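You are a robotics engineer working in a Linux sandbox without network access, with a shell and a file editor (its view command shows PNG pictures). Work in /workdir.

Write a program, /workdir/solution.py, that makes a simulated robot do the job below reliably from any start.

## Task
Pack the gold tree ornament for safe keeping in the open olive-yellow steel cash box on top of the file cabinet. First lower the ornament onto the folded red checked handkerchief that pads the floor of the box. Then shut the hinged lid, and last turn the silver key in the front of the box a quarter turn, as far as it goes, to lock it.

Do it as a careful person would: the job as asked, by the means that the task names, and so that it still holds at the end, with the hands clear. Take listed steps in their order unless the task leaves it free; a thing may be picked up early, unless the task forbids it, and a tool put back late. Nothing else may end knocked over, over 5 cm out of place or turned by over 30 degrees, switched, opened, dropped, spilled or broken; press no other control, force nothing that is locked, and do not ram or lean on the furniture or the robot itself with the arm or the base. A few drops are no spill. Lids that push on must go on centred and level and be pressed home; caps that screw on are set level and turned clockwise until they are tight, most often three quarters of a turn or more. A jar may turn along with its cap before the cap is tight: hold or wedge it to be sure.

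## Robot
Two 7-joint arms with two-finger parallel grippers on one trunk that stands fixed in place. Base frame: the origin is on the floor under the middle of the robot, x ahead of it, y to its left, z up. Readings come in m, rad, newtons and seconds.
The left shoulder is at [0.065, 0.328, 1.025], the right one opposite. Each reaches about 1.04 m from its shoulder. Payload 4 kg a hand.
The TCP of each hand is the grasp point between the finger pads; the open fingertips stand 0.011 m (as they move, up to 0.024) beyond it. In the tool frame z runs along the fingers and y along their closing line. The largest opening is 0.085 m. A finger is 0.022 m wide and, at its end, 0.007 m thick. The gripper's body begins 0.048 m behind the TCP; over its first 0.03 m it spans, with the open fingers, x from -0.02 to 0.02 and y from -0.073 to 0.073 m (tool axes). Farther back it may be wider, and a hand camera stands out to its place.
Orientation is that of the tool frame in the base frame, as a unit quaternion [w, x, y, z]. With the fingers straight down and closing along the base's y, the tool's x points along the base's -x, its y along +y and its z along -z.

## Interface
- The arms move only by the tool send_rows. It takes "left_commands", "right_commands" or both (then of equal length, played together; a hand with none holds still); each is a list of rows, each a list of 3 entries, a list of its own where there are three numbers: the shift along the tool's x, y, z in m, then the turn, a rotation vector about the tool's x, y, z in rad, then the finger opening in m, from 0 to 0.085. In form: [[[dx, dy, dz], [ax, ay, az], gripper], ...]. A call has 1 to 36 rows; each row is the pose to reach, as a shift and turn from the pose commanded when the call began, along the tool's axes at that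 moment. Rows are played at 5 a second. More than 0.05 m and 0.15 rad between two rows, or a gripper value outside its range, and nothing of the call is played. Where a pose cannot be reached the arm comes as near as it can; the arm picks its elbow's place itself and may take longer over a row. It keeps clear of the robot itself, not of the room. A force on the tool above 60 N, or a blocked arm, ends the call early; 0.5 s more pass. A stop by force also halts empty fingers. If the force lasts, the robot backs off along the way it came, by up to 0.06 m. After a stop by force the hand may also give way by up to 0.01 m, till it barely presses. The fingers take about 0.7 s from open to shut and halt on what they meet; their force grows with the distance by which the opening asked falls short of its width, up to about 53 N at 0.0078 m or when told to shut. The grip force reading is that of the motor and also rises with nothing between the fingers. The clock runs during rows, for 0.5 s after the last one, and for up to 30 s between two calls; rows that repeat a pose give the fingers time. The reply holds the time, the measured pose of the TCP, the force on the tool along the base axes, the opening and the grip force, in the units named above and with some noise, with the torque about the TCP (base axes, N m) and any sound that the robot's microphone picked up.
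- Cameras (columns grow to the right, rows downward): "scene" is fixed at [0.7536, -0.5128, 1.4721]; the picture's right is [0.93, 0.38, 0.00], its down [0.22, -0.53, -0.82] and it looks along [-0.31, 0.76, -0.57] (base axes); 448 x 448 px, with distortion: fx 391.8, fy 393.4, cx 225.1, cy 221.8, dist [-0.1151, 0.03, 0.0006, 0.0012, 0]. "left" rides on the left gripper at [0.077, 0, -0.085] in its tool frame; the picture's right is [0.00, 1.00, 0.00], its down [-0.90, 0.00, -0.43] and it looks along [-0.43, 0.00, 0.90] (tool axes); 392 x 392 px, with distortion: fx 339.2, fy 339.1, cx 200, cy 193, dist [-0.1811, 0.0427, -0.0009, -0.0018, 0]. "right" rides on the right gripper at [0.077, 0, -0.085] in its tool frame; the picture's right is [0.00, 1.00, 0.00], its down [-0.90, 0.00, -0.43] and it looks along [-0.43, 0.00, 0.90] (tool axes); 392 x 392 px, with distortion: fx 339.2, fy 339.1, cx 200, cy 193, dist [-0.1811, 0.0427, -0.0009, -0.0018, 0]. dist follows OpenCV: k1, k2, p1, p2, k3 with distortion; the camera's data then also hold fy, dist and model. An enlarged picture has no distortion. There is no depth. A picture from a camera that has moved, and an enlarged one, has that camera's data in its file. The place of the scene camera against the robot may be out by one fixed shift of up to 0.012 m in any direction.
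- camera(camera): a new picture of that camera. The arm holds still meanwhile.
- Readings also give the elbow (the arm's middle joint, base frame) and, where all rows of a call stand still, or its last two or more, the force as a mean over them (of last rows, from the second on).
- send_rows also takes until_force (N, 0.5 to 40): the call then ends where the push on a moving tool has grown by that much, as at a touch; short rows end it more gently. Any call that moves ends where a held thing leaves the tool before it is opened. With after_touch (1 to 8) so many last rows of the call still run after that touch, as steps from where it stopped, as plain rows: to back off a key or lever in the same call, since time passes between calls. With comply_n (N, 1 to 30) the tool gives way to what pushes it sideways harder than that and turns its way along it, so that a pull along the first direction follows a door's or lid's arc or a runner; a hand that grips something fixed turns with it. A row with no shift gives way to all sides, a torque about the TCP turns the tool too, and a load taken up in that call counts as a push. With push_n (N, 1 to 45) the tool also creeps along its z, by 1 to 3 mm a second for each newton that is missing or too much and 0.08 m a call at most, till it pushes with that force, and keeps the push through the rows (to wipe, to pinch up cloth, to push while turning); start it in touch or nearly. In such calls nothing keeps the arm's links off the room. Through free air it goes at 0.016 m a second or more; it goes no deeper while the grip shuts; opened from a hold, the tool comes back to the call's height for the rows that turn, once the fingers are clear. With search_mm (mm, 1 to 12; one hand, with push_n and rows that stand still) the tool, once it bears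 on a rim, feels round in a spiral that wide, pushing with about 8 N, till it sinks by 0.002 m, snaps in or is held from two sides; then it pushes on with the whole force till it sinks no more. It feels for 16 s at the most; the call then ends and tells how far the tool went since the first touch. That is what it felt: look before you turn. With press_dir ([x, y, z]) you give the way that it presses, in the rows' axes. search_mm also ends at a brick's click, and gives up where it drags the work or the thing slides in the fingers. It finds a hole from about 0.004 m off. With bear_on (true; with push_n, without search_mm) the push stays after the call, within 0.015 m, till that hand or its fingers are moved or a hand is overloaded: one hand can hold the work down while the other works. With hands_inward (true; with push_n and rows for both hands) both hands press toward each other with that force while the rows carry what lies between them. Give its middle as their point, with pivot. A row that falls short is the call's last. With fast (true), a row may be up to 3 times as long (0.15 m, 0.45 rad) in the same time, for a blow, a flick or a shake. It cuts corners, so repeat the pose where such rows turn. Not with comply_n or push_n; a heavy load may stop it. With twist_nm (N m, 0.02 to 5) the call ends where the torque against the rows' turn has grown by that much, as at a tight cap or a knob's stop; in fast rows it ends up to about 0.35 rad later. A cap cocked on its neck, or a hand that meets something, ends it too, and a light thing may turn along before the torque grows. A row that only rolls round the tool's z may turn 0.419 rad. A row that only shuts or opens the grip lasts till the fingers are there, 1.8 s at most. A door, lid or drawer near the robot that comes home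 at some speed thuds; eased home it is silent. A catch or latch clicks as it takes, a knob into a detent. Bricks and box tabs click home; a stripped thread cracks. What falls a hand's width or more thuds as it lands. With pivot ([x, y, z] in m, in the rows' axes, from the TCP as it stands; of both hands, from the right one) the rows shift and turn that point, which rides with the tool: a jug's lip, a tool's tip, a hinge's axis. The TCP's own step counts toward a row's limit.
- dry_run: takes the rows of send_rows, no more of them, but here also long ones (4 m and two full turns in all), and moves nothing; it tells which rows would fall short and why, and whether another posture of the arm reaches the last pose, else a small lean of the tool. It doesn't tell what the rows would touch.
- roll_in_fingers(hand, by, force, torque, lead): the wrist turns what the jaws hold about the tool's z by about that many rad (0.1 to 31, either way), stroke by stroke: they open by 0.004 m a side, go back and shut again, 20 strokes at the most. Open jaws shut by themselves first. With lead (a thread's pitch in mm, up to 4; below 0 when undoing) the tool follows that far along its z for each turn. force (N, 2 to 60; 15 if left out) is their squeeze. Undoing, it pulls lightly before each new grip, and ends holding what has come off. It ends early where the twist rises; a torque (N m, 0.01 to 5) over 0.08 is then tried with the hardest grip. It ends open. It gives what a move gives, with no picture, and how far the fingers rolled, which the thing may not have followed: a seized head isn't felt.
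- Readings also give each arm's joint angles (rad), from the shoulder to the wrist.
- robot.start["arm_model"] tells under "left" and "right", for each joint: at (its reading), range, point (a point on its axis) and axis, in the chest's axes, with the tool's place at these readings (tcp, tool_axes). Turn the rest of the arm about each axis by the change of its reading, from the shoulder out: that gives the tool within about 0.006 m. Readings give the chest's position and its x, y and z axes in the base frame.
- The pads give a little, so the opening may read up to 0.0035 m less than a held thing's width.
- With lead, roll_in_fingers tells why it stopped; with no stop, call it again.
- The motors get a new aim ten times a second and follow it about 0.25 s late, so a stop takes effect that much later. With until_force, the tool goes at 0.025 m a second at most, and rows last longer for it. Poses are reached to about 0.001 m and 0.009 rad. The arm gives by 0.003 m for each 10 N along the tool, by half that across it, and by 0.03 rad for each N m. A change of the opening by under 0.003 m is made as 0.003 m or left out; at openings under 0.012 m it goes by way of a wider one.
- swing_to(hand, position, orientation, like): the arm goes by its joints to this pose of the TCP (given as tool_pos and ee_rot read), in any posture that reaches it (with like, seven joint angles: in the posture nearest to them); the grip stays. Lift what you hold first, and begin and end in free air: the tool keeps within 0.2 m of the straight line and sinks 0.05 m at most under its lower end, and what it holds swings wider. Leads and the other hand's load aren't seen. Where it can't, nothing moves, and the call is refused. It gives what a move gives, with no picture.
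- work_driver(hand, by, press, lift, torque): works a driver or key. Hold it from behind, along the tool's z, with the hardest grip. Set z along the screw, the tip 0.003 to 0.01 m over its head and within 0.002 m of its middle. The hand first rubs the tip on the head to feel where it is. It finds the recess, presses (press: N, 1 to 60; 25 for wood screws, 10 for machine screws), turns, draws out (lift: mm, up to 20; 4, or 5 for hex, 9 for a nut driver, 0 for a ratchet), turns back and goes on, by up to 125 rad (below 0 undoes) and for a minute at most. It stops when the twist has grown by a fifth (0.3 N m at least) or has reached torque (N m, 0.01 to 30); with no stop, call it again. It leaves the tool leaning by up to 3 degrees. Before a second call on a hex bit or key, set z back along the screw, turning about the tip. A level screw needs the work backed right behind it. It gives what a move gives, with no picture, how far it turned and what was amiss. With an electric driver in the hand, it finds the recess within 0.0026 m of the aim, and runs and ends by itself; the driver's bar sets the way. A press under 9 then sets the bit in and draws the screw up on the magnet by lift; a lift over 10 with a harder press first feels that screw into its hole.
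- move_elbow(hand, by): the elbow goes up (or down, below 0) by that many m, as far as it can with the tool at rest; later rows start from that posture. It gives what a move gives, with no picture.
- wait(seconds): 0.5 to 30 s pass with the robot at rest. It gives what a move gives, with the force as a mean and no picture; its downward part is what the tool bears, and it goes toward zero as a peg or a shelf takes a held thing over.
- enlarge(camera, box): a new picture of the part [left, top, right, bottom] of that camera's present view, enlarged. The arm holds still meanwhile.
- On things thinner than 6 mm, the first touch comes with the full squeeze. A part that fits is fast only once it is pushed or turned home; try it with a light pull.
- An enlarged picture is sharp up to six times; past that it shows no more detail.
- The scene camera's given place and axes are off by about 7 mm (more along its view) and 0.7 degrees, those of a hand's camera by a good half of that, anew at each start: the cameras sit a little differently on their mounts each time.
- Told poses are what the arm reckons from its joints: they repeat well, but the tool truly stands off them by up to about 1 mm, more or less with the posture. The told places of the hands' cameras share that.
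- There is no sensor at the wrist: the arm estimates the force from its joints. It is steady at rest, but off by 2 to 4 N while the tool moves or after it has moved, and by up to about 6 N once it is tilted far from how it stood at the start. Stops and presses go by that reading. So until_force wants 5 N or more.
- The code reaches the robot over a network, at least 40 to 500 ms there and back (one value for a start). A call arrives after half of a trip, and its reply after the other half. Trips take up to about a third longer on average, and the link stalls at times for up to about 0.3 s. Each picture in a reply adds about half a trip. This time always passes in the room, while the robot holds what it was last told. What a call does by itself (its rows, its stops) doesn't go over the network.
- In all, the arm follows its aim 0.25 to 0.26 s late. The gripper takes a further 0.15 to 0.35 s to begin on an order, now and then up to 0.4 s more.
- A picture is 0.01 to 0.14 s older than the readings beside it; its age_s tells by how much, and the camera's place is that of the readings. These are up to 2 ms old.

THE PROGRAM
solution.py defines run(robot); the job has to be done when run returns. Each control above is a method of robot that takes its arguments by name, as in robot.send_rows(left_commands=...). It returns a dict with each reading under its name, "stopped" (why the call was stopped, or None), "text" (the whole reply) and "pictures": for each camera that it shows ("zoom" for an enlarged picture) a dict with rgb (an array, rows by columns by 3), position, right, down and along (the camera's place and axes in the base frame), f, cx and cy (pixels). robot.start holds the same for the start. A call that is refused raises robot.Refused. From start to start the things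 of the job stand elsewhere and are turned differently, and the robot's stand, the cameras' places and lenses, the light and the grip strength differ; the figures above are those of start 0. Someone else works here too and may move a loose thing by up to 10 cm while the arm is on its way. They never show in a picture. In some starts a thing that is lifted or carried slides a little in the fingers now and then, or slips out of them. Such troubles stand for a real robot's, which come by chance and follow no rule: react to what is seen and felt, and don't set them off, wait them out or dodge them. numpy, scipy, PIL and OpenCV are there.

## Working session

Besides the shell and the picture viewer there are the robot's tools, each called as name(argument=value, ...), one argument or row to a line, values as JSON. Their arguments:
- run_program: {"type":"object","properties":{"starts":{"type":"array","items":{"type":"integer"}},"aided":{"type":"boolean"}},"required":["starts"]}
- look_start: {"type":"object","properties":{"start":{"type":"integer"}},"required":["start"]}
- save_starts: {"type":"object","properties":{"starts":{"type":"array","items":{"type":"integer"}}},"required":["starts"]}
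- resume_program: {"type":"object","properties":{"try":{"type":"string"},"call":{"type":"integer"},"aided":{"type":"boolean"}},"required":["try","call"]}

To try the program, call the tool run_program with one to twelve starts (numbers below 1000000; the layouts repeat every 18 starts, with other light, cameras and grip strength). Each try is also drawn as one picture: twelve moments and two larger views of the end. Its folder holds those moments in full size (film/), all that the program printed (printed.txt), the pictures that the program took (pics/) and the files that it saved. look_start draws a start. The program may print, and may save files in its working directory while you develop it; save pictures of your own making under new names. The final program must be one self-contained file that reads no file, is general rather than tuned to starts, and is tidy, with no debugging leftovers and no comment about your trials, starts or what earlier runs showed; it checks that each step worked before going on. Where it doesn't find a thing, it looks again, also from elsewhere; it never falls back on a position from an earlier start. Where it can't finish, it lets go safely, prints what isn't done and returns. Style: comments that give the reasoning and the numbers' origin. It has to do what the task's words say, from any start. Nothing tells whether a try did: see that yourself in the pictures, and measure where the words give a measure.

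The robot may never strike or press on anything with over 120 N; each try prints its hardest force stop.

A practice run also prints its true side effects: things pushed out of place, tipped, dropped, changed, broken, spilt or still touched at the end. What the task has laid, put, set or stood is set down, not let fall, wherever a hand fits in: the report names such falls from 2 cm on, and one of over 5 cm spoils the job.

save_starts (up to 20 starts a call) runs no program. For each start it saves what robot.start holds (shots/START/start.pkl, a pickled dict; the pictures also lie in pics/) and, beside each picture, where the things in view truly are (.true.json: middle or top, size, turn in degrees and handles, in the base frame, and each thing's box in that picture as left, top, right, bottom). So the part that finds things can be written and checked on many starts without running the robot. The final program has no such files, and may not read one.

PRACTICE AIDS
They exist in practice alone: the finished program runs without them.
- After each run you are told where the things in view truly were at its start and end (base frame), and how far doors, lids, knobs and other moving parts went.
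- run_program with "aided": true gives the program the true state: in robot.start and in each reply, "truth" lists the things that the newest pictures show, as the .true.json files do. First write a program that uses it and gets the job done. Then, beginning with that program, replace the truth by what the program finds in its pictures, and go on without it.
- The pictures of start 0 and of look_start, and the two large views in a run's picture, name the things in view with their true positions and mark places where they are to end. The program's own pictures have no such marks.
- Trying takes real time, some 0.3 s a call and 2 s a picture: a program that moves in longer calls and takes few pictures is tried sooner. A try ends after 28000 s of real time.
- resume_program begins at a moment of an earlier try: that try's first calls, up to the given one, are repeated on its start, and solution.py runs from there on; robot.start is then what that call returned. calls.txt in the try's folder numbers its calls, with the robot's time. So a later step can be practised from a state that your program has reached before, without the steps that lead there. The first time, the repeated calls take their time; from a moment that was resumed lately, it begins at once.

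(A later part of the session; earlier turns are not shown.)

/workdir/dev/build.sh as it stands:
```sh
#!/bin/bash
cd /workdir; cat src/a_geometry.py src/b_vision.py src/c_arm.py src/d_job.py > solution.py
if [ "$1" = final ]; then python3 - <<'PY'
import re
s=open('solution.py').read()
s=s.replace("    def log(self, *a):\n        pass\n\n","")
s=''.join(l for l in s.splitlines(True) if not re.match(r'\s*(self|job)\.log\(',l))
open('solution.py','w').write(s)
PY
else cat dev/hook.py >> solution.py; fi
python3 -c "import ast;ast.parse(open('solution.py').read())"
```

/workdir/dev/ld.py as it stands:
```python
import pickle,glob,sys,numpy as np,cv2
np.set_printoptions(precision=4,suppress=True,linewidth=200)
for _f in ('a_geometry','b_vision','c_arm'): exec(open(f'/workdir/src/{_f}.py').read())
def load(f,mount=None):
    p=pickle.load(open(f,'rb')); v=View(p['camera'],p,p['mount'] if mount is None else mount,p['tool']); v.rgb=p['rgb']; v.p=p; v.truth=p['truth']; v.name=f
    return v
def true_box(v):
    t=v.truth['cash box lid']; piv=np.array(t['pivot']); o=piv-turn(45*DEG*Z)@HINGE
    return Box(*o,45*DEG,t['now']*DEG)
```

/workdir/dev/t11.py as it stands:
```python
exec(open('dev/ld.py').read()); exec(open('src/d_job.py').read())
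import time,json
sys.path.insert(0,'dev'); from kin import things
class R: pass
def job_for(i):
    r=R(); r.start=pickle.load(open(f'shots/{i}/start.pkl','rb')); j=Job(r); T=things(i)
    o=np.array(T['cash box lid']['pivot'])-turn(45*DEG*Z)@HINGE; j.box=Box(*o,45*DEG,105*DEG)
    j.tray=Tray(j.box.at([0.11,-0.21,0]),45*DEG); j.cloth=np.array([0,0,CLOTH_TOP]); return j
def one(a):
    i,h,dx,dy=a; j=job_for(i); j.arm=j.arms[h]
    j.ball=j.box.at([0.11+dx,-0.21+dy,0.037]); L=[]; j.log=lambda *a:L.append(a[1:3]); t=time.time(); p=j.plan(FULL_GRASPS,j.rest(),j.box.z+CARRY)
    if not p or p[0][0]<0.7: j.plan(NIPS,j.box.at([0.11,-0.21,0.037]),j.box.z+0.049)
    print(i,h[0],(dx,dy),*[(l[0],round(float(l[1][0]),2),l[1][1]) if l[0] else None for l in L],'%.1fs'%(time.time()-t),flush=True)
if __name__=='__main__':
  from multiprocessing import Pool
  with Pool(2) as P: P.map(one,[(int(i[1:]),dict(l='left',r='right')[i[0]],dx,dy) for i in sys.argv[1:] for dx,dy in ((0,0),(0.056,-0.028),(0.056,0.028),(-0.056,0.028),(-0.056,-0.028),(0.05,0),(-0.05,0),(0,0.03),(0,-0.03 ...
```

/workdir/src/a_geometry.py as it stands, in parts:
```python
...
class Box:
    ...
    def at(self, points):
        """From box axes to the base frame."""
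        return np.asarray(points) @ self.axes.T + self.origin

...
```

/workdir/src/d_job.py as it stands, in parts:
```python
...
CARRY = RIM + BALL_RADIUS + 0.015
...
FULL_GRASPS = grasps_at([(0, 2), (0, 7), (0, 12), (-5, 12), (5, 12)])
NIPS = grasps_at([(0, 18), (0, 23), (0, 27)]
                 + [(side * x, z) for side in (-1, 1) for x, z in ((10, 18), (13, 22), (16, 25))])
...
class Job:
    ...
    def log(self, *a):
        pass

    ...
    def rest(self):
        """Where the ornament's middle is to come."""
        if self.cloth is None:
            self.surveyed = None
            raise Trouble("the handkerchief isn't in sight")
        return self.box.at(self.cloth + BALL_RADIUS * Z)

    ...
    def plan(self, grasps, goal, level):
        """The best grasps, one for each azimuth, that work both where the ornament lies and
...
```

resume_program(
  try="010_start13",
  call=45,
  aided=true,
)

```text
start 13: the program ran to its end; ended at 131 s after 36 calls; force stops 0; side effects: none; picture: runs/018_start13/film.png
truly, at the start (base frame, m): tree ornament middle [0.884, 0.106, 0.77], turned -135.0 degrees; folded handkerchief middle [0.658, 0.177, 0.741], turned -135.0 degrees; cash box lid middle [0.753, 0.272, 0.886], turned to 105.0 degrees (shut 0.0, open 105.0); cash box key middle [0.586, 0.105, 0.778], turned to 90.0 degrees (shut 0.0, open 90.0)
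truly, at the end (base frame, m): tree ornament middle [0.661, 0.171, 0.775], turned -119.0 degrees; folded handkerchief middle [0.658, 0.177, 0.741], turned -135.0 degrees; cash box lid middle [0.657, 0.176, 0.826], turned to -0.0 degrees (shut 0.0, open 105.0); cash box key middle [0.586, 0.105, 0.778], turned to 90.0 degrees (shut 0.0, open 90.0); cash box middle [0.657, 0.177, 0.768], turned -45.0 degrees; writing pad middle [0.858, 0.062, 0.735], turned -45.0 degrees; clear tray middle [0.884, 0.106, 0.757], turned -45.0 degrees
truly, parts that move: cash box lid turns from 0 (shut) to 105 (open) degrees: 105 at the start, -0 to 105 on the way, -0 at the end; cash box key turns from 0 (shut) to 90 (open) degrees: 90 at the start, 90 to 90 on the way, 90 at the end
True
```

```bash
cd /workdir && cut -c1-250 runs/018*/log.txt | grep -v "pic "
```

```text
   send_ l t78 F [-1.0, -1.2, 1.6] T [0.2, -0.17, -0.05] w 0.0680 0 q [0.3,0.9,0.4,0.6,-0.1,1.5,-0.9] ez 1.29
      TRUE ball [0.661,0.17,0.775] tilt 0 hinge [0.721,0.241,0.803] [-0.71,0.71] lid 105.0 key 90.0
   send_ l t80 F [0.3, -0.7, 0.7] T [-0.15, -0.01, 0.1] w 0.0680 0 q [0.3,0.9,0.4,0.7,-0.1,1.4,-0.9] ez 1.28
   send_ l t82 F [1.0, -0.3, 0.7] T [-0.15, -0.05, 0.01] w 0.0500 20 q [0.3,0.9,0.4,0.7,-0.1,1.4,-0.9] ez 1.28
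      TRUE ball [0.661,0.171,0.775] tilt 0 hinge [0.721,0.241,0.803] [-0.71,0.71] lid 105.0 key 90.0
   send_ l t88 F [0.2, -0.9, -1.8] T [-0.07, -0.31, -0.05] w 0.0500 21 q [1.2,1.0,0.7,1.6,0.3,0.7,-1.7] ez 1.26
      TRUE ball [0.661,0.171,0.775] tilt 0 hinge [0.721,0.241,0.803] [-0.71,0.71] lid 3.1 key 90.0
   send_ l t91 F [-1.8, -1.5, 0.0] T [-0.11, -0.43, -0.2] w 0.0688 0 q [1.2,1.0,0.7,1.6,0.3,0.8,-1.7] ez 1.26 heard: click
      TRUE ball [0.661,0.171,0.775] tilt 0 hinge [0.721,0.241,0.803] [-0.71,0.71] lid -0.0 key 90.0
   send_ l t93 F [-0.2, -0.5, 1.1] T [-0.03, -0.15, -0.14] w 0.0688 0 q [1.3,0.9,0.8,1.5,0.3,0.9,-1.7] ez 1.29
NOW SHUT
   send_ l t95 F [-0.9, -1.4, -0.2] T [0.18, -0.5, 0.08] w 0.0688 0 q [1.3,0.6,0.8,1.2,0.3,1.4,-1.5] ez 1.36
   swing l t100 F [-0.8, -0.7, 0.1] T [0.28, -0.28, -0.07] w 0.0688 0 q [-0.3,-0.2,0.0,1.6,0.0,1.7,0.0] ez 1.44
   send_ r t101 F [0.7, -0.8, 3.2] T [0.16, 0.36, -0.09] w 0.0852 0 q [-0.3,-0.2,0.0,1.6,0.0,1.7,0.0] ez 1.44
   swing r t105 F [0.7, -0.5, 2.4] T [0.03, 0.55, -0.08] w 0.0852 0 q [0.7,0.5,-0.0,1.1,0.0,0.9,0.0] ez 1.39
   send_ r t108 F [0.9, -0.9, 1.0] T [0.11, 0.39, -0.16] w 0.0852 0 q [0.8,0.6,-0.2,0.9,0.3,1.1,0.9] ez 1.37
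   send_ r t111 F [1.2, -1.3, 0.6] T [0.12, 0.48, 0.06] w 0.0852 0 q [0.7,0.3,-0.0,1.7,-0.0,0.3,0.0] ez 1.42
   send_ r t114 F [1.1, -0.7, 2.6] T [0.02, 0.71, 0.05] w 0.0852 0 q [0.6,0.6,0.3,1.0,-0.3,1.1,-0.8] ez 1.37
shares (0.764 0.897 0.714 0.947) 0.000
survey [0.0008 -0.0002 0.0046 0.0023 -0.0024 -0.0016] ERR hinge [0.2, 0.1, 0.8] yaw 0.19 lid 0.06
   send_ r t118 F [2.6, -1.8, 2.6] T [0.07, 0.83, 0.15] w 0.0852 0 q [0.7,0.5,0.1,1.4,-0.1,0.6,0.1] ez 1.40
shares (0.874 0.921) 0.000
refit ERR hinge [-0.2, 0.1, 0.9] yaw 0.25 lid 0.22
   send_ r t121 F [1.2, -1.5, 1.5] T [0.08, 0.54, 0.15] w 0.0000 42 q [0.7,0.8,-0.0,1.3,-0.1,0.6,0.2] ez 1.32
   send_ r t127 F [-0.4, -1.3, 3.3] T [0.1, 0.24, -0.1] w 0.0000 41 q [0.6,0.8,-0.0,1.3,-0.1,0.5,0.2] ez 1.31 stopped in row 26 (right hand): the force on the tool changed by as much as was asked; the commanded pose now 
   send_ r t128 F [-0.1, -1.6, 0.8] T [0.3, 0.19, -0.15] w 0.0000 42 q [0.7,0.8,-0.0,1.3,-0.1,0.6,0.2] ez 1.32
   send_ r t130 F [2.3, -0.1, 2.2] T [-0.22, 0.68, -0.07] w 0.0848 0 q [0.7,0.5,0.0,1.5,-0.0,0.5,0.0] ez 1.40
shares (0.887 0.947) 0.000
refit ERR hinge [0.1, 0.3, 0.9] yaw 0.19 lid 0.22
```

```bash
cd /workdir && cat > dev/moves.py <<'E'
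import sys,glob,re,numpy as np
c=np.sqrt(.5); R=np.array([[c,c],[-c,c]])
seen={}
for d in sorted(glob.glob('runs/*/log.txt')):
    n=int(d.split('start')[1].split('/')[0]); last=None; t='0'; w=0.085; out=[]
    for l in open(d):
        m=re.search(r' t(\d+) F.* w (\S+) (\d+)',l)
        if m: t=m[1]; held=abs(float(m[2])-0.06)<0.005 and int(m[3])>5
        m=re.search(r'TRUE ball \[(.*?)\] tilt (\S+) hinge \[(.*?)\].* lid (\S+)',l)
        if m:
            b=np.array(eval(m[1])); h=np.array(eval(m[3])); p=R@(b-h)[:2]+[0.09,0]
            if last is None: last=np.array([0.11,-0.21])
            if np.linalg.norm(p-last)>0.012 and not held and b[2]<0.78: out.append('t%s %s->%s'%(t,np.round((last-[0.11,-0.21])*1e3).astype(int),np.round((p-[0.11,-0.21])*1e3).astype(int)))
            last=p
    if out and d[5:8]>=(sys.argv[1] if len(sys.argv)>1 else '0'): print(d[5:-8],'L%d'%(n%18),out)
E
python3 dev/moves.py
```

```text
010_start10 L10 ['t46 [ 0 -1]->[-20  22]']
010_start2 L2 ['t55 [1 0]->[-55   1]']
011_start5 L5 ['t116 [0 0]->[-111  209]']
013_start13 L13 ['t99 [0 0]->[-113  202]']
014_start13 L13 ['t76 [0 0]->[-113  202]']
015_start13 L13 ['t78 [0 0]->[-113  202]']
016_start0 L0 ['t52 [1 0]->[ 54 -25]']
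016_start11 L11 ['t49 [0 1]->[-45  29]', 't84 [-46  30]->[-5  7]']
017_start17 L17 ['t48 [-1  0]->[-49  11]']
017_start20 L2 ['t46 [1 0]->[58 19]']
017_start4 L4 ['t51 [ 0 -1]->[60 -8]']
018_start13 L13 ['t78 [0 0]->[-113  202]']
```

```bash
cd /workdir && cat > dev/t25.py <<'E'
exec(open('dev/t11.py').read().split("def one")[0])
def one(a):
    i,dx,dy=a; j=job_for(i); o=[]
    for h in ('left','right'):
        j.arm=j.arms[h]; j.ball=j.box.at([0.11+dx/1e3,-0.21+dy/1e3,0.037]); L=[]; j.log=lambda *a:L.append(a[1:3]); p=j.plan(FULL_GRASPS,j.rest(),j.box.z+CARRY)
        if not p or p[0][0]<0.7: p=j.plan(NIPS,j.box.at([0.11,-0.21,0.037]),j.box.z+0.049) or p
        o+=[h[0],*[(round(float(l[1][0]),2),l[1][1]) if l[0] else None for l in L]]
        if p and p[0][0]>0.5: break
    print(i,(dx,dy),*o,flush=True)
if __name__=='__main__':
  from multiprocessing import Pool
  with Pool(2) as P: P.map(one,[(int(i),dx,dy) for i in sys.argv[1:] for dx,dy in ((55,26),(58,15),(60,0),(40,29),(20,29),(55,-26))],1)
E
time python3 dev/t25.py 11 13 7 12 3 0
```

```text
11 (58, 15) l None (0.63, [50, 45, -16, 25, 30, 36])
11 (55, 26) l None None r None None
11 (60, 0) l (0.34, [50, 30, -5, 12, 29, -63]) (0.78, [50, 30, -16, 25, 29, 26])
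11 (40, 29) l None (0.81, [40, 60, -16, 25, 29, 26])
11 (20, 29) l None (0.97, [40, 60, -16, 25, 18, 6])
11 (55, -26) l (0.2, [40, 45, -5, 12, 8, -33]) (0.9, [40, 60, -16, 25, 8, 6])
13 (55, 26) l None (0.58, [50, 45, -16, 25, 39, 35])
13 (58, 15) l None (0.68, [40, 45, -16, 25, 28, 25])
13 (60, 0) l (0.17, [50, 30, -5, 12, 28, -65]) (0.63, [50, 30, -16, 25, 28, 25])
13 (40, 29) l None (0.55, [40, 60, -10, 18, 38, 5])
13 (20, 29) l (0.57, [30, 60, -5, 12, 27, 65]) (0.99, [30, 60, -10, 18, 27, 15])
13 (55, -26) l None (0.64, [40, 45, 0, 18, 17, 5])
7 (55, 26) l None (0.78, [50, 45, -16, 25, 44, 40])
7 (58, 15) l (0.41, [40, 45, -5, 12, 34, 73]) (0.99, [40, 45, -13, 22, 34, 30])
7 (60, 0) l (0.63, [50, 30, -5, 12, 33, -67]) (0.93, [50, 30, -10, 18, 33, 30])
7 (40, 29) l None (0.98, [40, 60, -13, 22, 33, 0])
7 (20, 29) l (0.57, [30, 60, -5, 12, 32, 73]) (1.0, [30, 60, -10, 18, 32, 20])
7 (55, -26) l (0.2, [40, 30, 0, 12, 12, -37]) (1.0, [40, 60, -13, 22, 12, 0])
12 (55, 26) l None (0.66, [40, 60, -16, 25, 36, 32])
12 (58, 15) l (0.3, [40, 45, -5, 12, 36, 72]) (0.64, [40, 45, -10, 18, 36, 32])
12 (60, 0) l (0.44, [50, 30, -5, 12, 36, -58]) (0.91, [40, 45, -10, 18, 26, 22])
12 (40, 29) l None (0.92, [40, 60, -13, 22, 36, 2])
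12 (20, 29) l (0.57, [30, 60, -5, 12, 34, 72]) (1.0, [30, 60, -10, 18, 34, 22])
12 (55, -26) l (0.31, [40, 30, 5, 12, 15, -28]) (0.93, [40, 45, 0, 27, 15, 32])
3 (55, 26) l (0.26, [40, 45, -5, 12, 50, 67]) (0.93, [40, 60, -13, 22, 40, 46])
3 (60, 0) l (0.75, [40, 0, 0, 7, 39, -13])
3 (58, 15) l (0.41, [40, 45, -5, 12, 40, 67]) (1.0, [40, 45, -10, 18, 40, 36])
3 (20, 29) l (0.76, [20, 60, -5, 12, 38, 37])
3 (40, 29) l (0.2, [40, 45, -5, 12, 49, 67]) (0.98, [30, 60, -13, 22, 39, 36])
3 (55, -26) l (0.44, [30, 90, 0, 12, 18, -3]) (0.97, [30, 90, 0, 18, 18, 26])
0 (55, 26) l (0.46, [30, 60, -5, 12, 48, 65]) (0.97, [40, 45, -10, 18, 48, 44])
0 (58, 15) l (0.52, [50, 30, -5, 12, 48, -65]) (1.0, [40, 45, -10, 18, 38, 34])
0 (60, 0) l (0.57, [30, 0, 0, 2, 38, 35]) (1.0, [40, 30, 0, 18, 38, 34])
0 (20, 29) l (0.71, [20, 75, -5, 12, 46, 55])
0 (40, 29) l (0.57, [30, 60, -5, 12, 48, 65]) (1.0, [30, 60, -10, 18, 48, 44])
0 (55, -26) l (0.45, [30, 90, 0, 12, 16, -5]) (0.97, [30, 90, 0, 18, 16, 24])
real	2m41.289s
user	5m11.390s
sys	0m0.260s
```

```bash
cd /workdir && dev/build.sh
```

```text
(no output)
```

run_program(
  starts=[29,47,65,28,46,64,31,49,25,43,23,41],
  aided=true,
)

```text
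start 29: the program ran to its end; ended at 178 s after 109 calls; force stops 0; side effects: none; picture: runs/019_start29/film.png
truly, at the start (base frame, m): tree ornament middle [0.897, 0.12, 0.77], turned -135.0 degrees; folded handkerchief middle [0.671, 0.19, 0.741], turned -135.0 degrees; cash box lid middle [0.767, 0.286, 0.886], turned to 105.0 degrees (shut 0.0, open 105.0); cash box key middle [0.599, 0.119, 0.778], turned to 90.0 degrees (shut 0.0, open 90.0)
truly, at the end (base frame, m): cash box lid middle [0.671, 0.19, 0.826], turned to -0.0 degrees (shut 0.0, open 105.0); cash box key middle [0.601, 0.119, 0.778], turned to 0.0 degrees (shut 0.0, open 90.0); cash box middle [0.672, 0.191, 0.768], turned -45.0 degrees
truly, parts that move: cash box lid turns from 0 (shut) to 105 (open) degrees: 105 at the start, -0 to 105 on the way, -0 at the end; cash box key turns from 0 (shut) to 90 (open) degrees: 90 at the start, -0 to 90 on the way, 0 at the end
Done: the ornament is packed, and the box is shut and locked.

start 47: the program ran to its end; ended at 179 s after 109 calls; force stops 0; side effects: none; picture: runs/019_start47/film.png
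truly, at the start (base frame, m): tree ornament middle [0.897, 0.12, 0.77], turned -135.0 degrees; folded handkerchief middle [0.671, 0.19, 0.741], turned -135.0 degrees; cash box lid middle [0.767, 0.286, 0.886], turned to 105.0 degrees (shut 0.0, open 105.0); cash box key middle [0.599, 0.119, 0.778], turned to 90.0 degrees (shut 0.0, open 90.0); cash box middle [0.671, 0.19, 0.768], turned -45.0 degrees
truly, at the end (base frame, m): cash box lid middle [0.671, 0.189, 0.826], turned to -0.0 degrees (shut 0.0, open 105.0); cash box key middle [0.6, 0.118, 0.778], turned to 0.0 degrees (shut 0.0, open 90.0); cash box middle [0.671, 0.19, 0.768], turned -44.0 degrees
truly, parts that move: cash box lid turns from 0 (shut) to 105 (open) degrees: 105 at the start, 0 to 105 on the way, -0 at the end; cash box key turns from 0 (shut) to 90 (open) degrees: 90 at the start, -0 to 90 on the way, 0 at the end
Done: the ornament is packed, and the box is shut and locked.

start 65: the program ran to its end; ended at 212 s after 122 calls; force stops 0; side effects: none; picture: runs/019_start65/film.png
truly, at the start (base frame, m): tree ornament middle [0.897, 0.12, 0.77], turned -135.0 degrees; folded handkerchief middle [0.671, 0.19, 0.741], turned -135.0 degrees; cash box lid middle [0.767, 0.286, 0.886], turned to 105.0 degrees (shut 0.0, open 105.0); cash box key middle [0.599, 0.119, 0.778], turned to 90.0 degrees (shut 0.0, open 90.0)
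truly, at the end (base frame, m): cash box lid middle [0.67, 0.191, 0.826], turned to -0.0 degrees (shut 0.0, open 105.0); cash box key middle [0.6, 0.12, 0.778], turned to 0.0 degrees (shut 0.0, open 90.0); cash box middle [0.671, 0.192, 0.768], turned -45.0 degrees; fabric bundle middle [0.366, 0.834, 1.136], turned -43.0 degrees; fabric bundle middle [0.366, 0.834, 1.116], turned -45.0 degrees
truly, parts that move: cash box lid turns from 0 (shut) to 105 (open) degrees: 105 at the start, 0 to 105 on the way, -0 at the end; cash box key turns from 0 (shut) to 90 (open) degrees: 90 at the start, -0 to 90 on the way, 0 at the end
pack: the ornament has moved
Done: the ornament is packed, and the box is shut and locked.

start 28: the program ran to its end; ended at 185 s after 109 calls; force stops 0; side effects: none; picture: runs/019_start28/film.png
truly, at the start (base frame, m): tree ornament middle [0.893, 0.115, 0.77], turned -135.0 degrees; folded handkerchief middle [0.667, 0.186, 0.741], turned -135.0 degrees; cash box lid middle [0.762, 0.282, 0.886], turned to 105.0 degrees (shut 0.0, open 105.0); cash box key middle [0.595, 0.114, 0.778], turned to 90.0 degrees (shut 0.0, open 90.0)
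truly, at the end (base frame, m): cash box lid middle [0.668, 0.186, 0.826], turned to -0.0 degrees (shut 0.0, open 105.0); cash box key middle [0.597, 0.115, 0.778], turned to 0.0 degrees (shut 0.0, open 90.0); cash box middle [0.668, 0.187, 0.768], turned -45.0 degrees
truly, parts that move: cash box lid turns from 0 (shut) to 105 (open) degrees: 105 at the start, -0 to 105 on the way, -0 at the end; cash box key turns from 0 (shut) to 90 (open) degrees: 90 at the start, -0 to 90 on the way, 0 at the end
Done: the ornament is packed, and the box is shut and locked.

start 46: the program ran to its end; ended at 171 s after 109 calls; force stops 0; side effects: none; picture: runs/019_start46/film.png
truly, at the start (base frame, m): tree ornament middle [0.893, 0.115, 0.77], turned -135.0 degrees; folded handkerchief middle [0.667, 0.186, 0.741], turned -135.0 degrees; cash box lid middle [0.762, 0.282, 0.886], turned to 105.0 degrees (shut 0.0, open 105.0); cash box key middle [0.595, 0.114, 0.778], turned to 90.0 degrees (shut 0.0, open 90.0)
truly, at the end (base frame, m): cash box lid middle [0.666, 0.187, 0.826], turned to -0.0 degrees (shut 0.0, open 105.0); cash box key middle [0.595, 0.116, 0.778], turned to 0.0 degrees (shut 0.0, open 90.0); fabric bundle middle [0.331, 0.797, 1.156], turned -47.0 degrees; fabric bundle middle [0.331, 0.799, 1.136], turned -43.0 degrees; fabric bundle middle [0.33, 0.799, 1.116], turned -45.0 degrees; cash box middle [0.667, 0.188, 0.768], turned -45.0 degrees
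truly, parts that move: cash box lid turns from 0 (shut) to 105 (open) degrees: 105 at the start, 0 to 105 on the way, -0 at the end; cash box key turns from 0 (shut) to 90 (open) degrees: 90 at the start, -0 to 90 on the way, 0 at the end
Done: the ornament is packed, and the box is shut and locked.

start 64: the program ran to its end; ended at 205 s after 109 calls; force stops 0; side effects: none; picture: runs/019_start64/film.png
truly, at the start (base frame, m): tree ornament middle [0.893, 0.115, 0.77], turned -135.0 degrees; folded handkerchief middle [0.667, 0.186, 0.741], turned -135.0 degrees; cash box lid middle [0.762, 0.282, 0.886], turned to 105.0 degrees (shut 0.0, open 105.0); cash box key middle [0.595, 0.114, 0.778], turned to 90.0 degrees (shut 0.0, open 90.0)
truly, at the end (base frame, m): cash box lid middle [0.666, 0.186, 0.826], turned to -0.0 degrees (shut 0.0, open 105.0); cash box key middle [0.596, 0.115, 0.778], turned to 0.0 degrees (shut 0.0, open 90.0); cash box middle [0.667, 0.187, 0.768], turned -45.0 degrees
truly, parts that move: cash box lid turns from 0 (shut) to 105 (open) degrees: 105 at the start, -0 to 105 on the way, -0 at the end; cash box key turns from 0 (shut) to 90 (open) degrees: 90 at the start, -0 to 90 on the way, 0 at the end
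Done: the ornament is packed, and the box is shut and locked.

start 31: the program ran to its end; ended at 171 s after 109 calls; force stops 0; side effects: none; picture: runs/019_start31/film.png
truly, at the start (base frame, m): tree ornament middle [0.884, 0.106, 0.77], turned -135.0 degrees; folded handkerchief middle [0.658, 0.177, 0.741], turned -135.0 degrees; cash box lid middle [0.753, 0.272, 0.886], turned to 105.0 degrees (shut 0.0, open 105.0); cash box key middle [0.586, 0.105, 0.778], turned to 90.0 degrees (shut 0.0, open 90.0); cash box middle [0.658, 0.177, 0.768], turned -45.0 degrees
truly, at the end (base frame, m): cash box lid middle [0.657, 0.176, 0.826], turned to -0.0 degrees (shut 0.0, open 105.0); cash box key middle [0.587, 0.105, 0.778], turned to 0.0 degrees (shut 0.0, open 90.0); cash box middle [0.658, 0.177, 0.768], turned -45.0 degrees; fabric bundle middle [0.366, 0.832, 1.156], turned -47.0 degrees; fabric bundle middle [0.366, 0.834, 1.136], turned -43.0 degrees; fabric bundle middle [0.366, 0.834, 1.116], turned -45.0 degrees
truly, parts that move: cash box lid turns from 0 (shut) to 105 (open) degrees: 105 at the start, -0 to 105 on the way, -0 at the end; cash box key turns from 0 (shut) to 90 (open) degrees: 90 at the start, -0 to 90 on the way, 0 at the end
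Done: the ornament is packed, and the box is shut and locked.

start 49: the program ran to its end; ended at 266 s after 142 calls; force stops 0; side effects: none; picture: runs/019_start49/film.png
truly, at the start (base frame, m): tree ornament middle [0.884, 0.106, 0.77], turned -135.0 degrees; folded handkerchief middle [0.658, 0.177, 0.741], turned -135.0 degrees; cash box lid middle [0.753, 0.272, 0.886], turned to 105.0 degrees (shut 0.0, open 105.0); cash box key middle [0.586, 0.105, 0.778], turned to 90.0 degrees (shut 0.0, open 90.0); cash box middle [0.658, 0.177, 0.768], turned -45.0 degrees
truly, at the end (base frame, m): cash box lid middle [0.656, 0.177, 0.826], turned to -0.0 degrees (shut 0.0, open 105.0); cash box key middle [0.586, 0.107, 0.778], turned to 0.0 degrees (shut 0.0, open 90.0); cash box middle [0.657, 0.178, 0.768], turned -45.0 degrees
truly, parts that move: cash box lid turns from 0 (shut) to 105 (open) degrees: 105 at the start, 0 to 105 on the way, -0 at the end; cash box key turns from 0 (shut) to 90 (open) degrees: 90 at the start, -0 to 90 on the way, 0 at the end
pack: the ornament has moved
pack: the ornament isn't in the fingers
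Done: the ornament is packed, and the box is shut and locked.

start 25: the program ran to its end; ended at 165 s after 95 calls; force stops 0; side effects: none; picture: runs/019_start25/film.png
truly, at the start (base frame, m): tree ornament middle [0.891, 0.184, 0.77], turned -135.0 degrees; folded handkerchief middle [0.665, 0.255, 0.741], turned -135.0 degrees; cash box lid middle [0.76, 0.35, 0.886], turned to 105.0 degrees (shut 0.0, open 105.0); cash box key middle [0.593, 0.183, 0.778], turned to 90.0 degrees (shut 0.0, open 90.0)
truly, at the end (base frame, m): cash box lid middle [0.664, 0.256, 0.826], turned to -0.0 degrees (shut 0.0, open 105.0); cash box key middle [0.593, 0.186, 0.778], turned to 0.0 degrees (shut 0.0, open 90.0); cash box middle [0.665, 0.257, 0.768], turned -45.0 degrees
truly, parts that move: cash box lid turns from 0 (shut) to 105 (open) degrees: 105 at the start, -0 to 105 on the way, -0 at the end; cash box key turns from 0 (shut) to 90 (open) degrees: 90 at the start, -0 to 90 on the way, 0 at the end
Done: the ornament is packed, and the box is shut and locked.

start 43: the program ran to its end; ended at 186 s after 110 calls; force stops 0; side effects: none; picture: runs/019_start43/film.png
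truly, at the start (base frame, m): tree ornament middle [0.891, 0.184, 0.77], turned -135.0 degrees; folded handkerchief middle [0.665, 0.255, 0.741], turned -135.0 degrees; cash box lid middle [0.76, 0.35, 0.886], turned to 105.0 degrees (shut 0.0, open 105.0); cash box key middle [0.593, 0.183, 0.778], turned to 90.0 degrees (shut 0.0, open 90.0)
truly, at the end (base frame, m): cash box lid middle [0.663, 0.254, 0.826], turned to -0.0 degrees (shut 0.0, open 105.0); cash box key middle [0.593, 0.183, 0.778], turned to 0.0 degrees (shut 0.0, open 90.0); cash box middle [0.664, 0.255, 0.768], turned -45.0 degrees
truly, parts that move: cash box lid turns from 0 (shut) to 105 (open) degrees: 105 at the start, -0 to 105 on the way, -0 at the end; cash box key turns from 0 (shut) to 90 (open) degrees: 90 at the start, -0 to 90 on the way, 0 at the end
pack: the ornament has moved
Done: the ornament is packed, and the box is shut and locked.

start 23: the program ran to its end; ended at 213 s after 109 calls; force stops 0; side effects: none; picture: runs/019_start23/film.png
truly, at the start (base frame, m): tree ornament middle [0.67, 0.034, 0.77], turned -135.0 degrees; folded handkerchief middle [0.444, 0.105, 0.741], turned -135.0 degrees; cash box lid middle [0.54, 0.2, 0.886], turned to 105.0 degrees (shut 0.0, open 105.0); cash box key middle [0.372, 0.033, 0.778], turned to 90.0 degrees (shut 0.0, open 90.0); cash box middle [0.444, 0.105, 0.768], turned -45.0 degrees; writing pad middle [0.644, -0.01, 0.735], turned -45.0 degrees
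truly, at the end (base frame, m): cash box lid middle [0.444, 0.106, 0.826], turned to -0.0 degrees (shut 0.0, open 105.0); cash box key middle [0.374, 0.035, 0.778], turned to 0.0 degrees (shut 0.0, open 90.0); cash box middle [0.445, 0.107, 0.768], turned -45.0 degrees
truly, parts that move: cash box lid turns from 0 (shut) to 105 (open) degrees: 105 at the start, 0 to 105 on the way, -0 at the end; cash box key turns from 0 (shut) to 90 (open) degrees: 90 at the start, -0 to 90 on the way, 0 at the end
Done: the ornament is packed, and the box is shut and locked.

start 41: the program ran to its end; ended at 190 s after 109 calls; force stops 0; side effects: none; picture: runs/019_start41/film.png
truly, at the start (base frame, m): tree ornament middle [0.67, 0.034, 0.77], turned -135.0 degrees; folded handkerchief middle [0.444, 0.105, 0.741], turned -135.0 degrees; cash box lid middle [0.54, 0.2, 0.886], turned to 105.0 degrees (shut 0.0, open 105.0); cash box key middle [0.372, 0.033, 0.778], turned to 90.0 degrees (shut 0.0, open 90.0)
truly, at the end (base frame, m): cash box lid middle [0.443, 0.106, 0.826], turned to -0.0 degrees (shut 0.0, open 105.0); cash box key middle [0.372, 0.035, 0.778], turned to -0.0 degrees (shut 0.0, open 90.0); cash box middle [0.444, 0.107, 0.768], turned -45.0 degrees
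truly, parts that move: cash box lid turns from 0 (shut) to 105 (open) degrees: 105 at the start, -0 to 105 on the way, -0 at the end; cash box key turns from 0 (shut) to 90 (open) degrees: 90 at the start, -0 to 90 on the way, -0 at the end
Done: the ornament is packed, and the box is shut and locked.
```

```bash
cd /workdir; python3 dev/stat.py '019*'; python3 dev/moves.py 019
```

```text
019_start23 L5 err [2.3 1.8 1.5] shutlid 1.2 stray 0.001 sh 0.58 F 6 T 1.1 low [2] left [90, 0] ball [ 5  0 42] tilt 0 dry 0 fresh 0 ez 1.20 []
019_start41 L5 err [2.2 2.8 2. ] shutlid 0.5 stray 0.001 sh 0.60 F 5 T 0.7 low [2] left [90, 0] ball [ 1 -2 42] tilt 0 dry 0 fresh 0 ez 1.20 []
019_start43 L7 err [1.7 2.8 0.5] shutlid 1.1 stray 0.001 sh 0.55 F 10 T 0.8 low [3] left [90, 0] ball [ 5 -4 42] tilt 0 dry 0 fresh 0 ez 1.11 ['the ornament has moved']
019_start25 L7 err [2.7 1.6 0.6] shutlid 1.0 stray 0.001 sh 0.46 F 4 T 0.9 low [3] left [90, 0] ball [ 4  0 42] tilt 0 dry 0 fresh 0 ez 1.10 []
019_start28 L10 err [1.7 2.1 0.9] shutlid 1.0 stray 0.001 sh 0.68 F 6 T 0.9 low [4] left [90, 0] ball [ 2 -4 42] tilt 0 dry 0 fresh 0 ez 1.03 []
019_start64 L10 err [1.7 2.3 1.6] shutlid 1.1 stray 0.001 sh 0.86 F 8 T 0.9 low [6] left [90, 0] ball [ 3 -1 42] tilt 0 dry 0 fresh 0 ez 1.03 []
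019_start46 L10 err [1.6 2.1 1. ] shutlid 1.0 stray 0.001 sh 0.62 F 4 T 0.7 low [2] left [90, 0] ball [ 2 -4 42] tilt 0 dry 0 fresh 0 ez 1.03 []
019_start29 L11 err [1.5 1.7 2.5] shutlid 1.2 stray 0.001 sh 0.66 F 6 T 1.3 low [6] left [90, 0] ball [ 6 -3 42] tilt 0 dry 0 fresh 0 ez 1.03 []
019_start65 L11 err [1.2 1.3 2.1] shutlid 1.2 stray 0.001 sh 0.64 F 6 T 1.0 low [5] left [90, 0] ball [ 6 -5 42] tilt 0 dry 0 fresh 0 ez 1.03 ['the ornament has moved']
019_start47 L11 err [2.5 2.2 1.8] shutlid 1.2 stray 0.001 sh 0.65 F 6 T 0.9 low [5] left [90, 0] ball [ 6 -6 42] tilt 0 dry 0 fresh 0 ez 1.03 []
019_start49 L13 err [1.2 2.1 1.7] shutlid 1.1 stray 0.001 sh 0.68 F 5 T 1.1 low [0] left [82, 0] ball [ 3 -3 42] tilt 0 dry 0 fresh 0 ez 1.04 ['the ornament has moved', "the ornament isn't in the finger"]
019_start31 L13 err [1.2 1.6 3.2] shutlid 1.3 stray 0.001 sh 0.53 F 5 T 1.0 low [1] left [90, 0] ball [ 4 -4 42] tilt 0 dry 0 fresh 0 ez 1.04 []
019_start43 L7 ['t50 [1 0]->[-19  23]']
019_start49 L13 ['t56 [ 0 -1]->[-43  10]']
019_start65 L11 ['t48 [0 1]->[ 39 -28]']
```

```bash
cd /workdir && grep -v "pic \|shares" runs/019_start49/log.txt | cut -c1-200 | sed -n 18,75p; for d in runs/01[679]_*; do grep -H "^plans" $d/log.txt | cut -c6-110; done
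```

```text
plans 4 (1.000 (30 30 -5 12 14 35)) (1.000 (30 45 -5 12 4 -25))
   send_ l t52 F [1.6, 1.8, 0.9] T [-0.21, 0.15, 0.08] w 0.0725 0 q [0.5,1.1,0.2,0.7,0.1,0.9,-0.2] ez 1.21
ball [0.8829 0.1053 0.7736] ERR [-1.1, -0.7, 3.6]
   send_ l t56 F [0.8, -1.9, 3.6] T [0.24, 0.22, 0.49] w 0.0725 0 q [0.5,1.2,0.2,0.6,0.1,0.9,-0.2] ez 1.17
      TRUE ball [0.846,0.083,0.77] tilt 0 hinge [0.721,0.241,0.803] [-0.71,0.71] lid 105.0 key 90.0
ball [0.8467 0.0814 0.7746] ERR [0.7, -1.6, 4.6]
TROUBLE the ornament has moved
   send_ l t58 F [1.5, -0.1, 2.5] T [0.07, 0.19, 0.31] w 0.0844 0 q [0.5,1.2,0.2,0.6,0.1,0.9,-0.2] ez 1.17
   send_ l t61 F [2.1, 2.0, 0.1] T [-0.21, 0.22, -0.04] w 0.0844 0 q [0.5,1.1,0.2,0.7,0.1,0.9,-0.2] ez 1.22
   send_ l t64 F [0.0, 0.8, 2.9] T [0.12, 0.17, 0.14] w 0.0844 0 q [0.3,0.7,-0.0,1.4,0.0,0.4,0.0] ez 1.36
   send_ l t68 F [1.2, 0.9, 0.2] T [-0.08, 0.06, 0.04] w 0.0844 0 q [0.3,0.8,-0.3,1.1,0.4,0.7,0.8] ez 1.31
ball [0.8448 0.0836 0.7713] ERR [-1.2, 0.6, 1.3]
ball [0.8433 0.0816 0.7763] ERR [-2.7, -1.4, 6.3]
refit ERR hinge [0.4, 0.3, -0.0] yaw 0.13 lid -0.07
tray tray [0.8841 0.1075] 45
ball [0.8447 0.0832 0.7728] ERR [-1.3, 0.2, 2.8]
plans 5 (0.533 (20 0 0 2 2 5)) (0.805 (30 15 -5 12 22 25))
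plans 5 (1.000 (50 15 -13 22 32 35)) (0.911 (40 15 -13 22 22 25))
   send_ l t83 F [0.8, -0.5, 1.2] T [0.08, 0.11, 0.36] w 0.0725 0 q [1.0,1.2,0.8,0.9,0.1,0.8,-1.1] ez 1.16
ball [0.8437 0.0812 0.7757] ERR [-2.3, -1.8, 5.7]
   send_ l t86 F [1.2, 1.4, -0.1] T [-0.04, 0.04, 0.17] w 0.0725 0 q [0.9,1.3,0.8,0.8,0.1,0.8,-1.1] ez 1.13
ball [0.8440 0.0810 0.7758] ERR [-2.0, -2.0, 5.8]
   send_ l t90 F [2.6, 0.7, 0.4] T [0.09, 0.21, 0.27] w 0.0725 0 q [0.8,1.4,0.8,0.7,0.1,0.8,-1.1] ez 1.10
ball [0.8458 0.0826 0.7719] ERR [-0.2, -0.4, 1.9]
ball [0.8453 0.0825 0.7724] ERR [-0.7, -0.5, 2.4]
   send_ l t93 F [2.7, 0.5, 0.9] T [0.12, 0.23, 0.28] w 0.0562 2 q [0.8,1.4,0.8,0.7,0.1,0.8,-1.1] ez 1.10
      TRUE ball [0.846,0.084,0.77] tilt 0 hinge [0.721,0.241,0.803] [-0.71,0.71] lid 105.0 key 90.0
TROUBLE the ornament isn't in the fingers
   send_ l t95 F [2.7, 0.4, 0.6] T [0.1, 0.23, 0.29] w 0.0681 0 q [0.8,1.4,0.8,0.7,0.1,0.8,-1.1] ez 1.10
   send_ l t97 F [2.5, 0.7, 0.5] T [0.11, 0.2, 0.24] w 0.0681 0 q [0.9,1.3,0.8,0.8,0.1,0.8,-1.1] ez 1.14
   send_ l t101 F [0.6, 1.6, 1.9] T [-0.14, 0.13, -0.01] w 0.0847 0 q [0.3,0.7,-0.1,1.4,0.1,0.4,-0.1] ez 1.36
   send_ l t105 F [0.9, 1.1, 1.4] T [-0.13, 0.1, 0.07] w 0.0847 0 q [0.2,0.8,-0.3,1.1,0.4,0.7,0.8] ez 1.31
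ball [0.8448 0.0843 0.7715] ERR [-1.2, 0.3, 1.5]
ball [0.8431 0.0822 0.7764] ERR [-2.9, -1.8, 6.4]
refit ERR hinge [0.5, 0.3, -0.1] yaw 0.16 lid -0.16
tray tray [0.8842 0.1067] 45
ball [0.8447 0.0838 0.7728] ERR [-1.3, -0.2, 2.8]
plans 5 (0.903 (30 15 -5 12 22 25)) (0.607 (20 0 0 7 2 5))
   send_ l t116 F [0.1, 1.4, 1.4] T [-0.15, -0.15, 0.07] w 0.0722 0 q [0.6,1.1,0.3,0.7,0.2,1.0,-0.7] ez 1.22
ball [0.8453 0.0834 0.7700] ERR [-0.7, -0.6, 0.0]
   send_ l t119 F [2.6, 2.0, 1.7] T [-0.33, 0.37, 0.11] w 0.0722 0 q [0.5,1.2,0.2,0.7,0.2,1.0,-0.7] ez 1.18
ball [0.8457 0.0839 0.7685] ERR [-0.3, -0.1, -1.5]
   send_ l t123 F [1.9, 1.9, 1.2] T [-0.32, 0.29, 0.1] w 0.0722 0 q [0.5,1.3,0.2,0.5,0.2,1.0,-0.7] ez 1.13
ball [0.8453 0.0835 0.7710] ERR [-0.7, -0.5, 1.0]
ball [0.8454 0.0836 0.7708] ERR [-0.6, -0.4, 0.8]
   send_ l t126 F [0.8, 3.3, 0.7] T [-0.45, 0.11, -0.05] w 0.0611 22 q [0.5,1.3,0.2,0.5,0.2,1.0,-0.7] ez 1.13
   send_ l t128 F [1.7, 0.8, -1.4] T [-0.04, -0.04, 0.16] w 0.0611 21 q [0.5,1.2,0.2,0.4,0.2,1.1,-0.6] ez 1.16
      TRUE ball [0.846,0.084,0.847] tilt 0 hinge [0.721,0.241,0.803] [-0.71,0.71] lid 105.0 key 90.0
refit ERR hinge [0.2, -0.0, -0.2] yaw 0.24 lid 0.24
   send_ l t134 F [0.1, 0.5, 1.7] T [-0.1, 0.14, 0.08] w 0.0611 22 q [0.7,0.7,0.4,1.6,0.3,0.5,-0.8] ez 1.33
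      TRUE ball [0.659,0.174,0.847] tilt 0 hinge [0.721,0.241,0.803] [-0.71,0.71] lid 105.0 key 90.0
refit ERR hinge [0.1, 1.3, -0.2] yaw 0.31 lid -0.01
   send_ l t136 F [0.0, -0.4, 1.7] T [0.02, 0.11, 0.16] w 0.0611 22 q [0.7,0.7,0.4,1.6,0.3,0.5,-0.8] ez 1.33
      TRUE ball [0.66,0.174,0.846] tilt 0 hinge [0.721,0.241,0.803] [-0.71,0.71] lid 105.0 key 90.0
   send_ l t140 F [1.6, 0.7, 1.4] T [-0.02, 0.27, 0.26] w 0.0611 21 q [0.7,0.9,0.4,1.6,0.3,0.4,-0.9] ez 1.30
      TRUE ball [0.66,0.174,0.784] tilt 0 hinge [0.721,0.241,0.803] [-0.71,0.71] lid 105.0 key 90.0
   send_ l t142 F [1.7, 2.9, 3.7] T [-0.41, 0.38, -0.01] w 0.0611 21 q [0.7,0.9,0.4,1.6,0.3,0.4,-0.9] ez 1.29 stopped in row 7 (left hand): the force on the tool changed by as much as was asked; the c
      TRUE ball [0.66,0.174,0.774] tilt 0 hinge [0.721,0.241,0.803] [-0.71,0.71] lid 105.0 key 90.0
016_start0/log.txt:plans 5 (1.000 (30 0 0 2 44 14)) (0.984 (30 0 0 2 34 14))
016_start0/log.txt:plans 3 (0.555 (30 90 0 12 16 -6)) (0.555 (30 90 0 12 26 -6))
016_start0/log.txt:plans 5 (0.969 (30 90 0 18 26 24)) (0.993 (30 60 -10 18 16 14))
016_start0/log.txt:plans 5 (0.990 (30 0 0 2 44 74)) (0.888 (20 0 0 2 34 34))
016_start10/log.txt:plans 5 (1.000 (30 45 0 12 5 -24)) (1.000 (40 30 0 12 25 -34))
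016_start11/log.txt:plans 5 (0.997 (30 45 0 12 6 -23)) (1.000 (40 30 -5 12 26 -33))
016_start11/log.txt:plans 0
016_start11/log.txt:plans 5 (0.926 (30 30 -13 22 34 6)) (1.000 (40 15 -16 25 14 26))
016_start11/log.txt:plans 5 (1.000 (30 45 -5 12 6 -23)) (0.955 (30 45 0 12 16 -23))
016_start2/log.txt:plans 5 (1.000 (0 0 0 2 -25 -29)) (1.000 (0 0 0 2 -35 -39))
016_start5/log.txt:plans 5 (1.000 (0 0 0 2 -26 -31)) (1.000 (0 0 0 2 -36 -41))
016_start9/log.txt:plans 5 (1.000 (10 0 0 2 -16 -21)) (1.000 (10 15 0 2 -6 -11))
016_start9/log.txt:plans 5 (1.000 (10 0 0 2 -16 -21)) (1.000 (10 15 0 2 -6 -11))
016_start9/log.txt:plans 5 (1.000 (10 0 0 2 -16 -21)) (1.000 (10 15 0 2 -6 -11))
016_start9/log.txt:plans 5 (1.000 (10 0 0 2 -16 -21)) (1.000 (10 15 0 2 -6 -11))
016_start9/log.txt:plans 5 (1.000 (10 0 0 2 -16 -21)) (1.000 (10 15 0 2 -6 -11))
016_start9/log.txt:plans 5 (1.000 (10 0 0 2 -16 -21)) (1.000 (10 15 0 2 -6 -11))
016_start9/log.txt:plans 5 (1.000 (10 0 0 2 -16 -21)) (1.000 (10 15 0 2 -6 -11))
016_start9/log.txt:plans 5 (1.000 (10 0 0 2 -16 -21)) (1.000 (10 15 0 2 -6 -11))
017_start1/log.txt:plans 5 (1.000 (0 0 0 2 -19 -21)) (1.000 (0 0 0 2 -29 -31))
017_start12/log.txt:plans 5 (1.000 (40 0 0 7 32 -28)) (0.909 (30 30 0 7 22 42))
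017_start14/log.txt:plans 5 (1.000 (10 0 0 2 -17 -18)) (1.000 (10 15 0 2 -7 -8))
017_start15/log.txt:plans 5 (1.000 (10 0 0 2 -20 -22)) (1.000 (10 0 0 2 -10 -12))
017_start16/log.txt:plans 5 (1.000 (10 0 0 2 -24 -28)) (1.000 (10 0 0 2 -14 -18))
017_start17/log.txt:plans 5 (1.000 (10 0 0 2 -14 -18)) (1.000 (10 -15 0 2 -34 -38))
017_start17/log.txt:plans 5 (1.000 (0 -15 -5 12 -8 -8)) (1.000 (0 15 -5 12 22 22))
017_start20/log.txt:plans 5 (1.000 (0 0 0 2 -25 -29)) (1.000 (0 0 0 2 -35 -39))
017_start20/log.txt:plans 5 (0.797 (30 60 -5 12 70 71)) (0.711 (30 60 0 12 60 81))
017_start4/log.txt:plans 5 (1.000 (10 0 0 2 -14 -13)) (1.000 (10 0 0 2 -24 -23))
017_start4/log.txt:plans 5 (1.000 (40 -30 -5 12 40 -43)) (0.562 (20 -15 0 2 30 27))
017_start6/log.txt:plans 5 (1.000 (0 0 0 2 -21 -24)) (1.000 (0 0 0 2 -31 -34))
017_start8/log.txt:plans 5 (1.000 (10 0 0 2 -19 -19)) (1.000 (10 15 0 2 -9 -9))
017_start9/log.txt:plans 5 (1.000 (10 0 0 2 -16 -21)) (1.000 (10 15 0 2 -6 -11))
019_start23/log.txt:plans 5 (1.000 (0 0 0 2 -26 -31)) (1.000 (0 0 0 2 -36 -41))
019_start25/log.txt:plans 5 (1.000 (30 30 0 12 20 42)) (1.000 (30 45 -5 12 10 -28))
019_start28/log.txt:plans 5 (1.000 (30 45 0 12 5 -24)) (0.988 (40 30 0 12 25 -34))
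019_start29/log.txt:plans 5 (1.000 (30 45 0 12 6 -23)) (1.000 (40 30 0 12 26 -33))
019_start31/log.txt:plans 5 (1.000 (30 30 -5 12 15 35)) (1.000 (30 45 -5 12 5 -25))
019_start41/log.txt:plans 5 (1.000 (0 0 0 2 -26 -22)) (1.000 (0 0 0 2 -36 -32))
019_start43/log.txt:plans 5 (0.925 (30 30 0 7 20 42)) (0.739 (30 15 0 2 30 32))
019_start43/log.txt:plans 5 (0.978 (20 45 0 7 -1 2)) (0.902 (20 45 0 7 9 2))
019_start46/log.txt:plans 5 (1.000 (30 45 -5 12 5 -24)) (1.000 (40 30 -5 12 25 -34))
019_start47/log.txt:plans 5 (0.982 (30 45 0 12 6 -23)) (1.000 (40 30 -5 12 26 -33))
019_start49/log.txt:plans 4 (1.000 (30 30 -5 12 14 35)) (1.000 (30 45 -5 12 4 -25))
019_start49/log.txt:plans 5 (0.533 (20 0 0 2 2 5)) (0.805 (30 15 -5 12 22 25))
019_start49/log.txt:plans 5 (1.000 (50 15 -13 22 32 35)) (0.911 (40 15 -13 22 22 25))
019_start49/log.txt:plans 5 (0.903 (30 15 -5 12 22 25)) (0.607 (20 0 0 7 2 5))
019_start64/log.txt:plans 5 (1.000 (30 45 0 12 5 -24)) (0.980 (40 30 0 12 25 -34))
019_start65/log.txt:plans 5 (0.981 (30 45 0 12 6 -23)) (1.000 (40 30 -5 12 26 -33))
019_start65/log.txt:plans 2 (0.771 (40 45 -5 12 7 -34)) (0.185 (50 -30 -5 12 17 -24))
```

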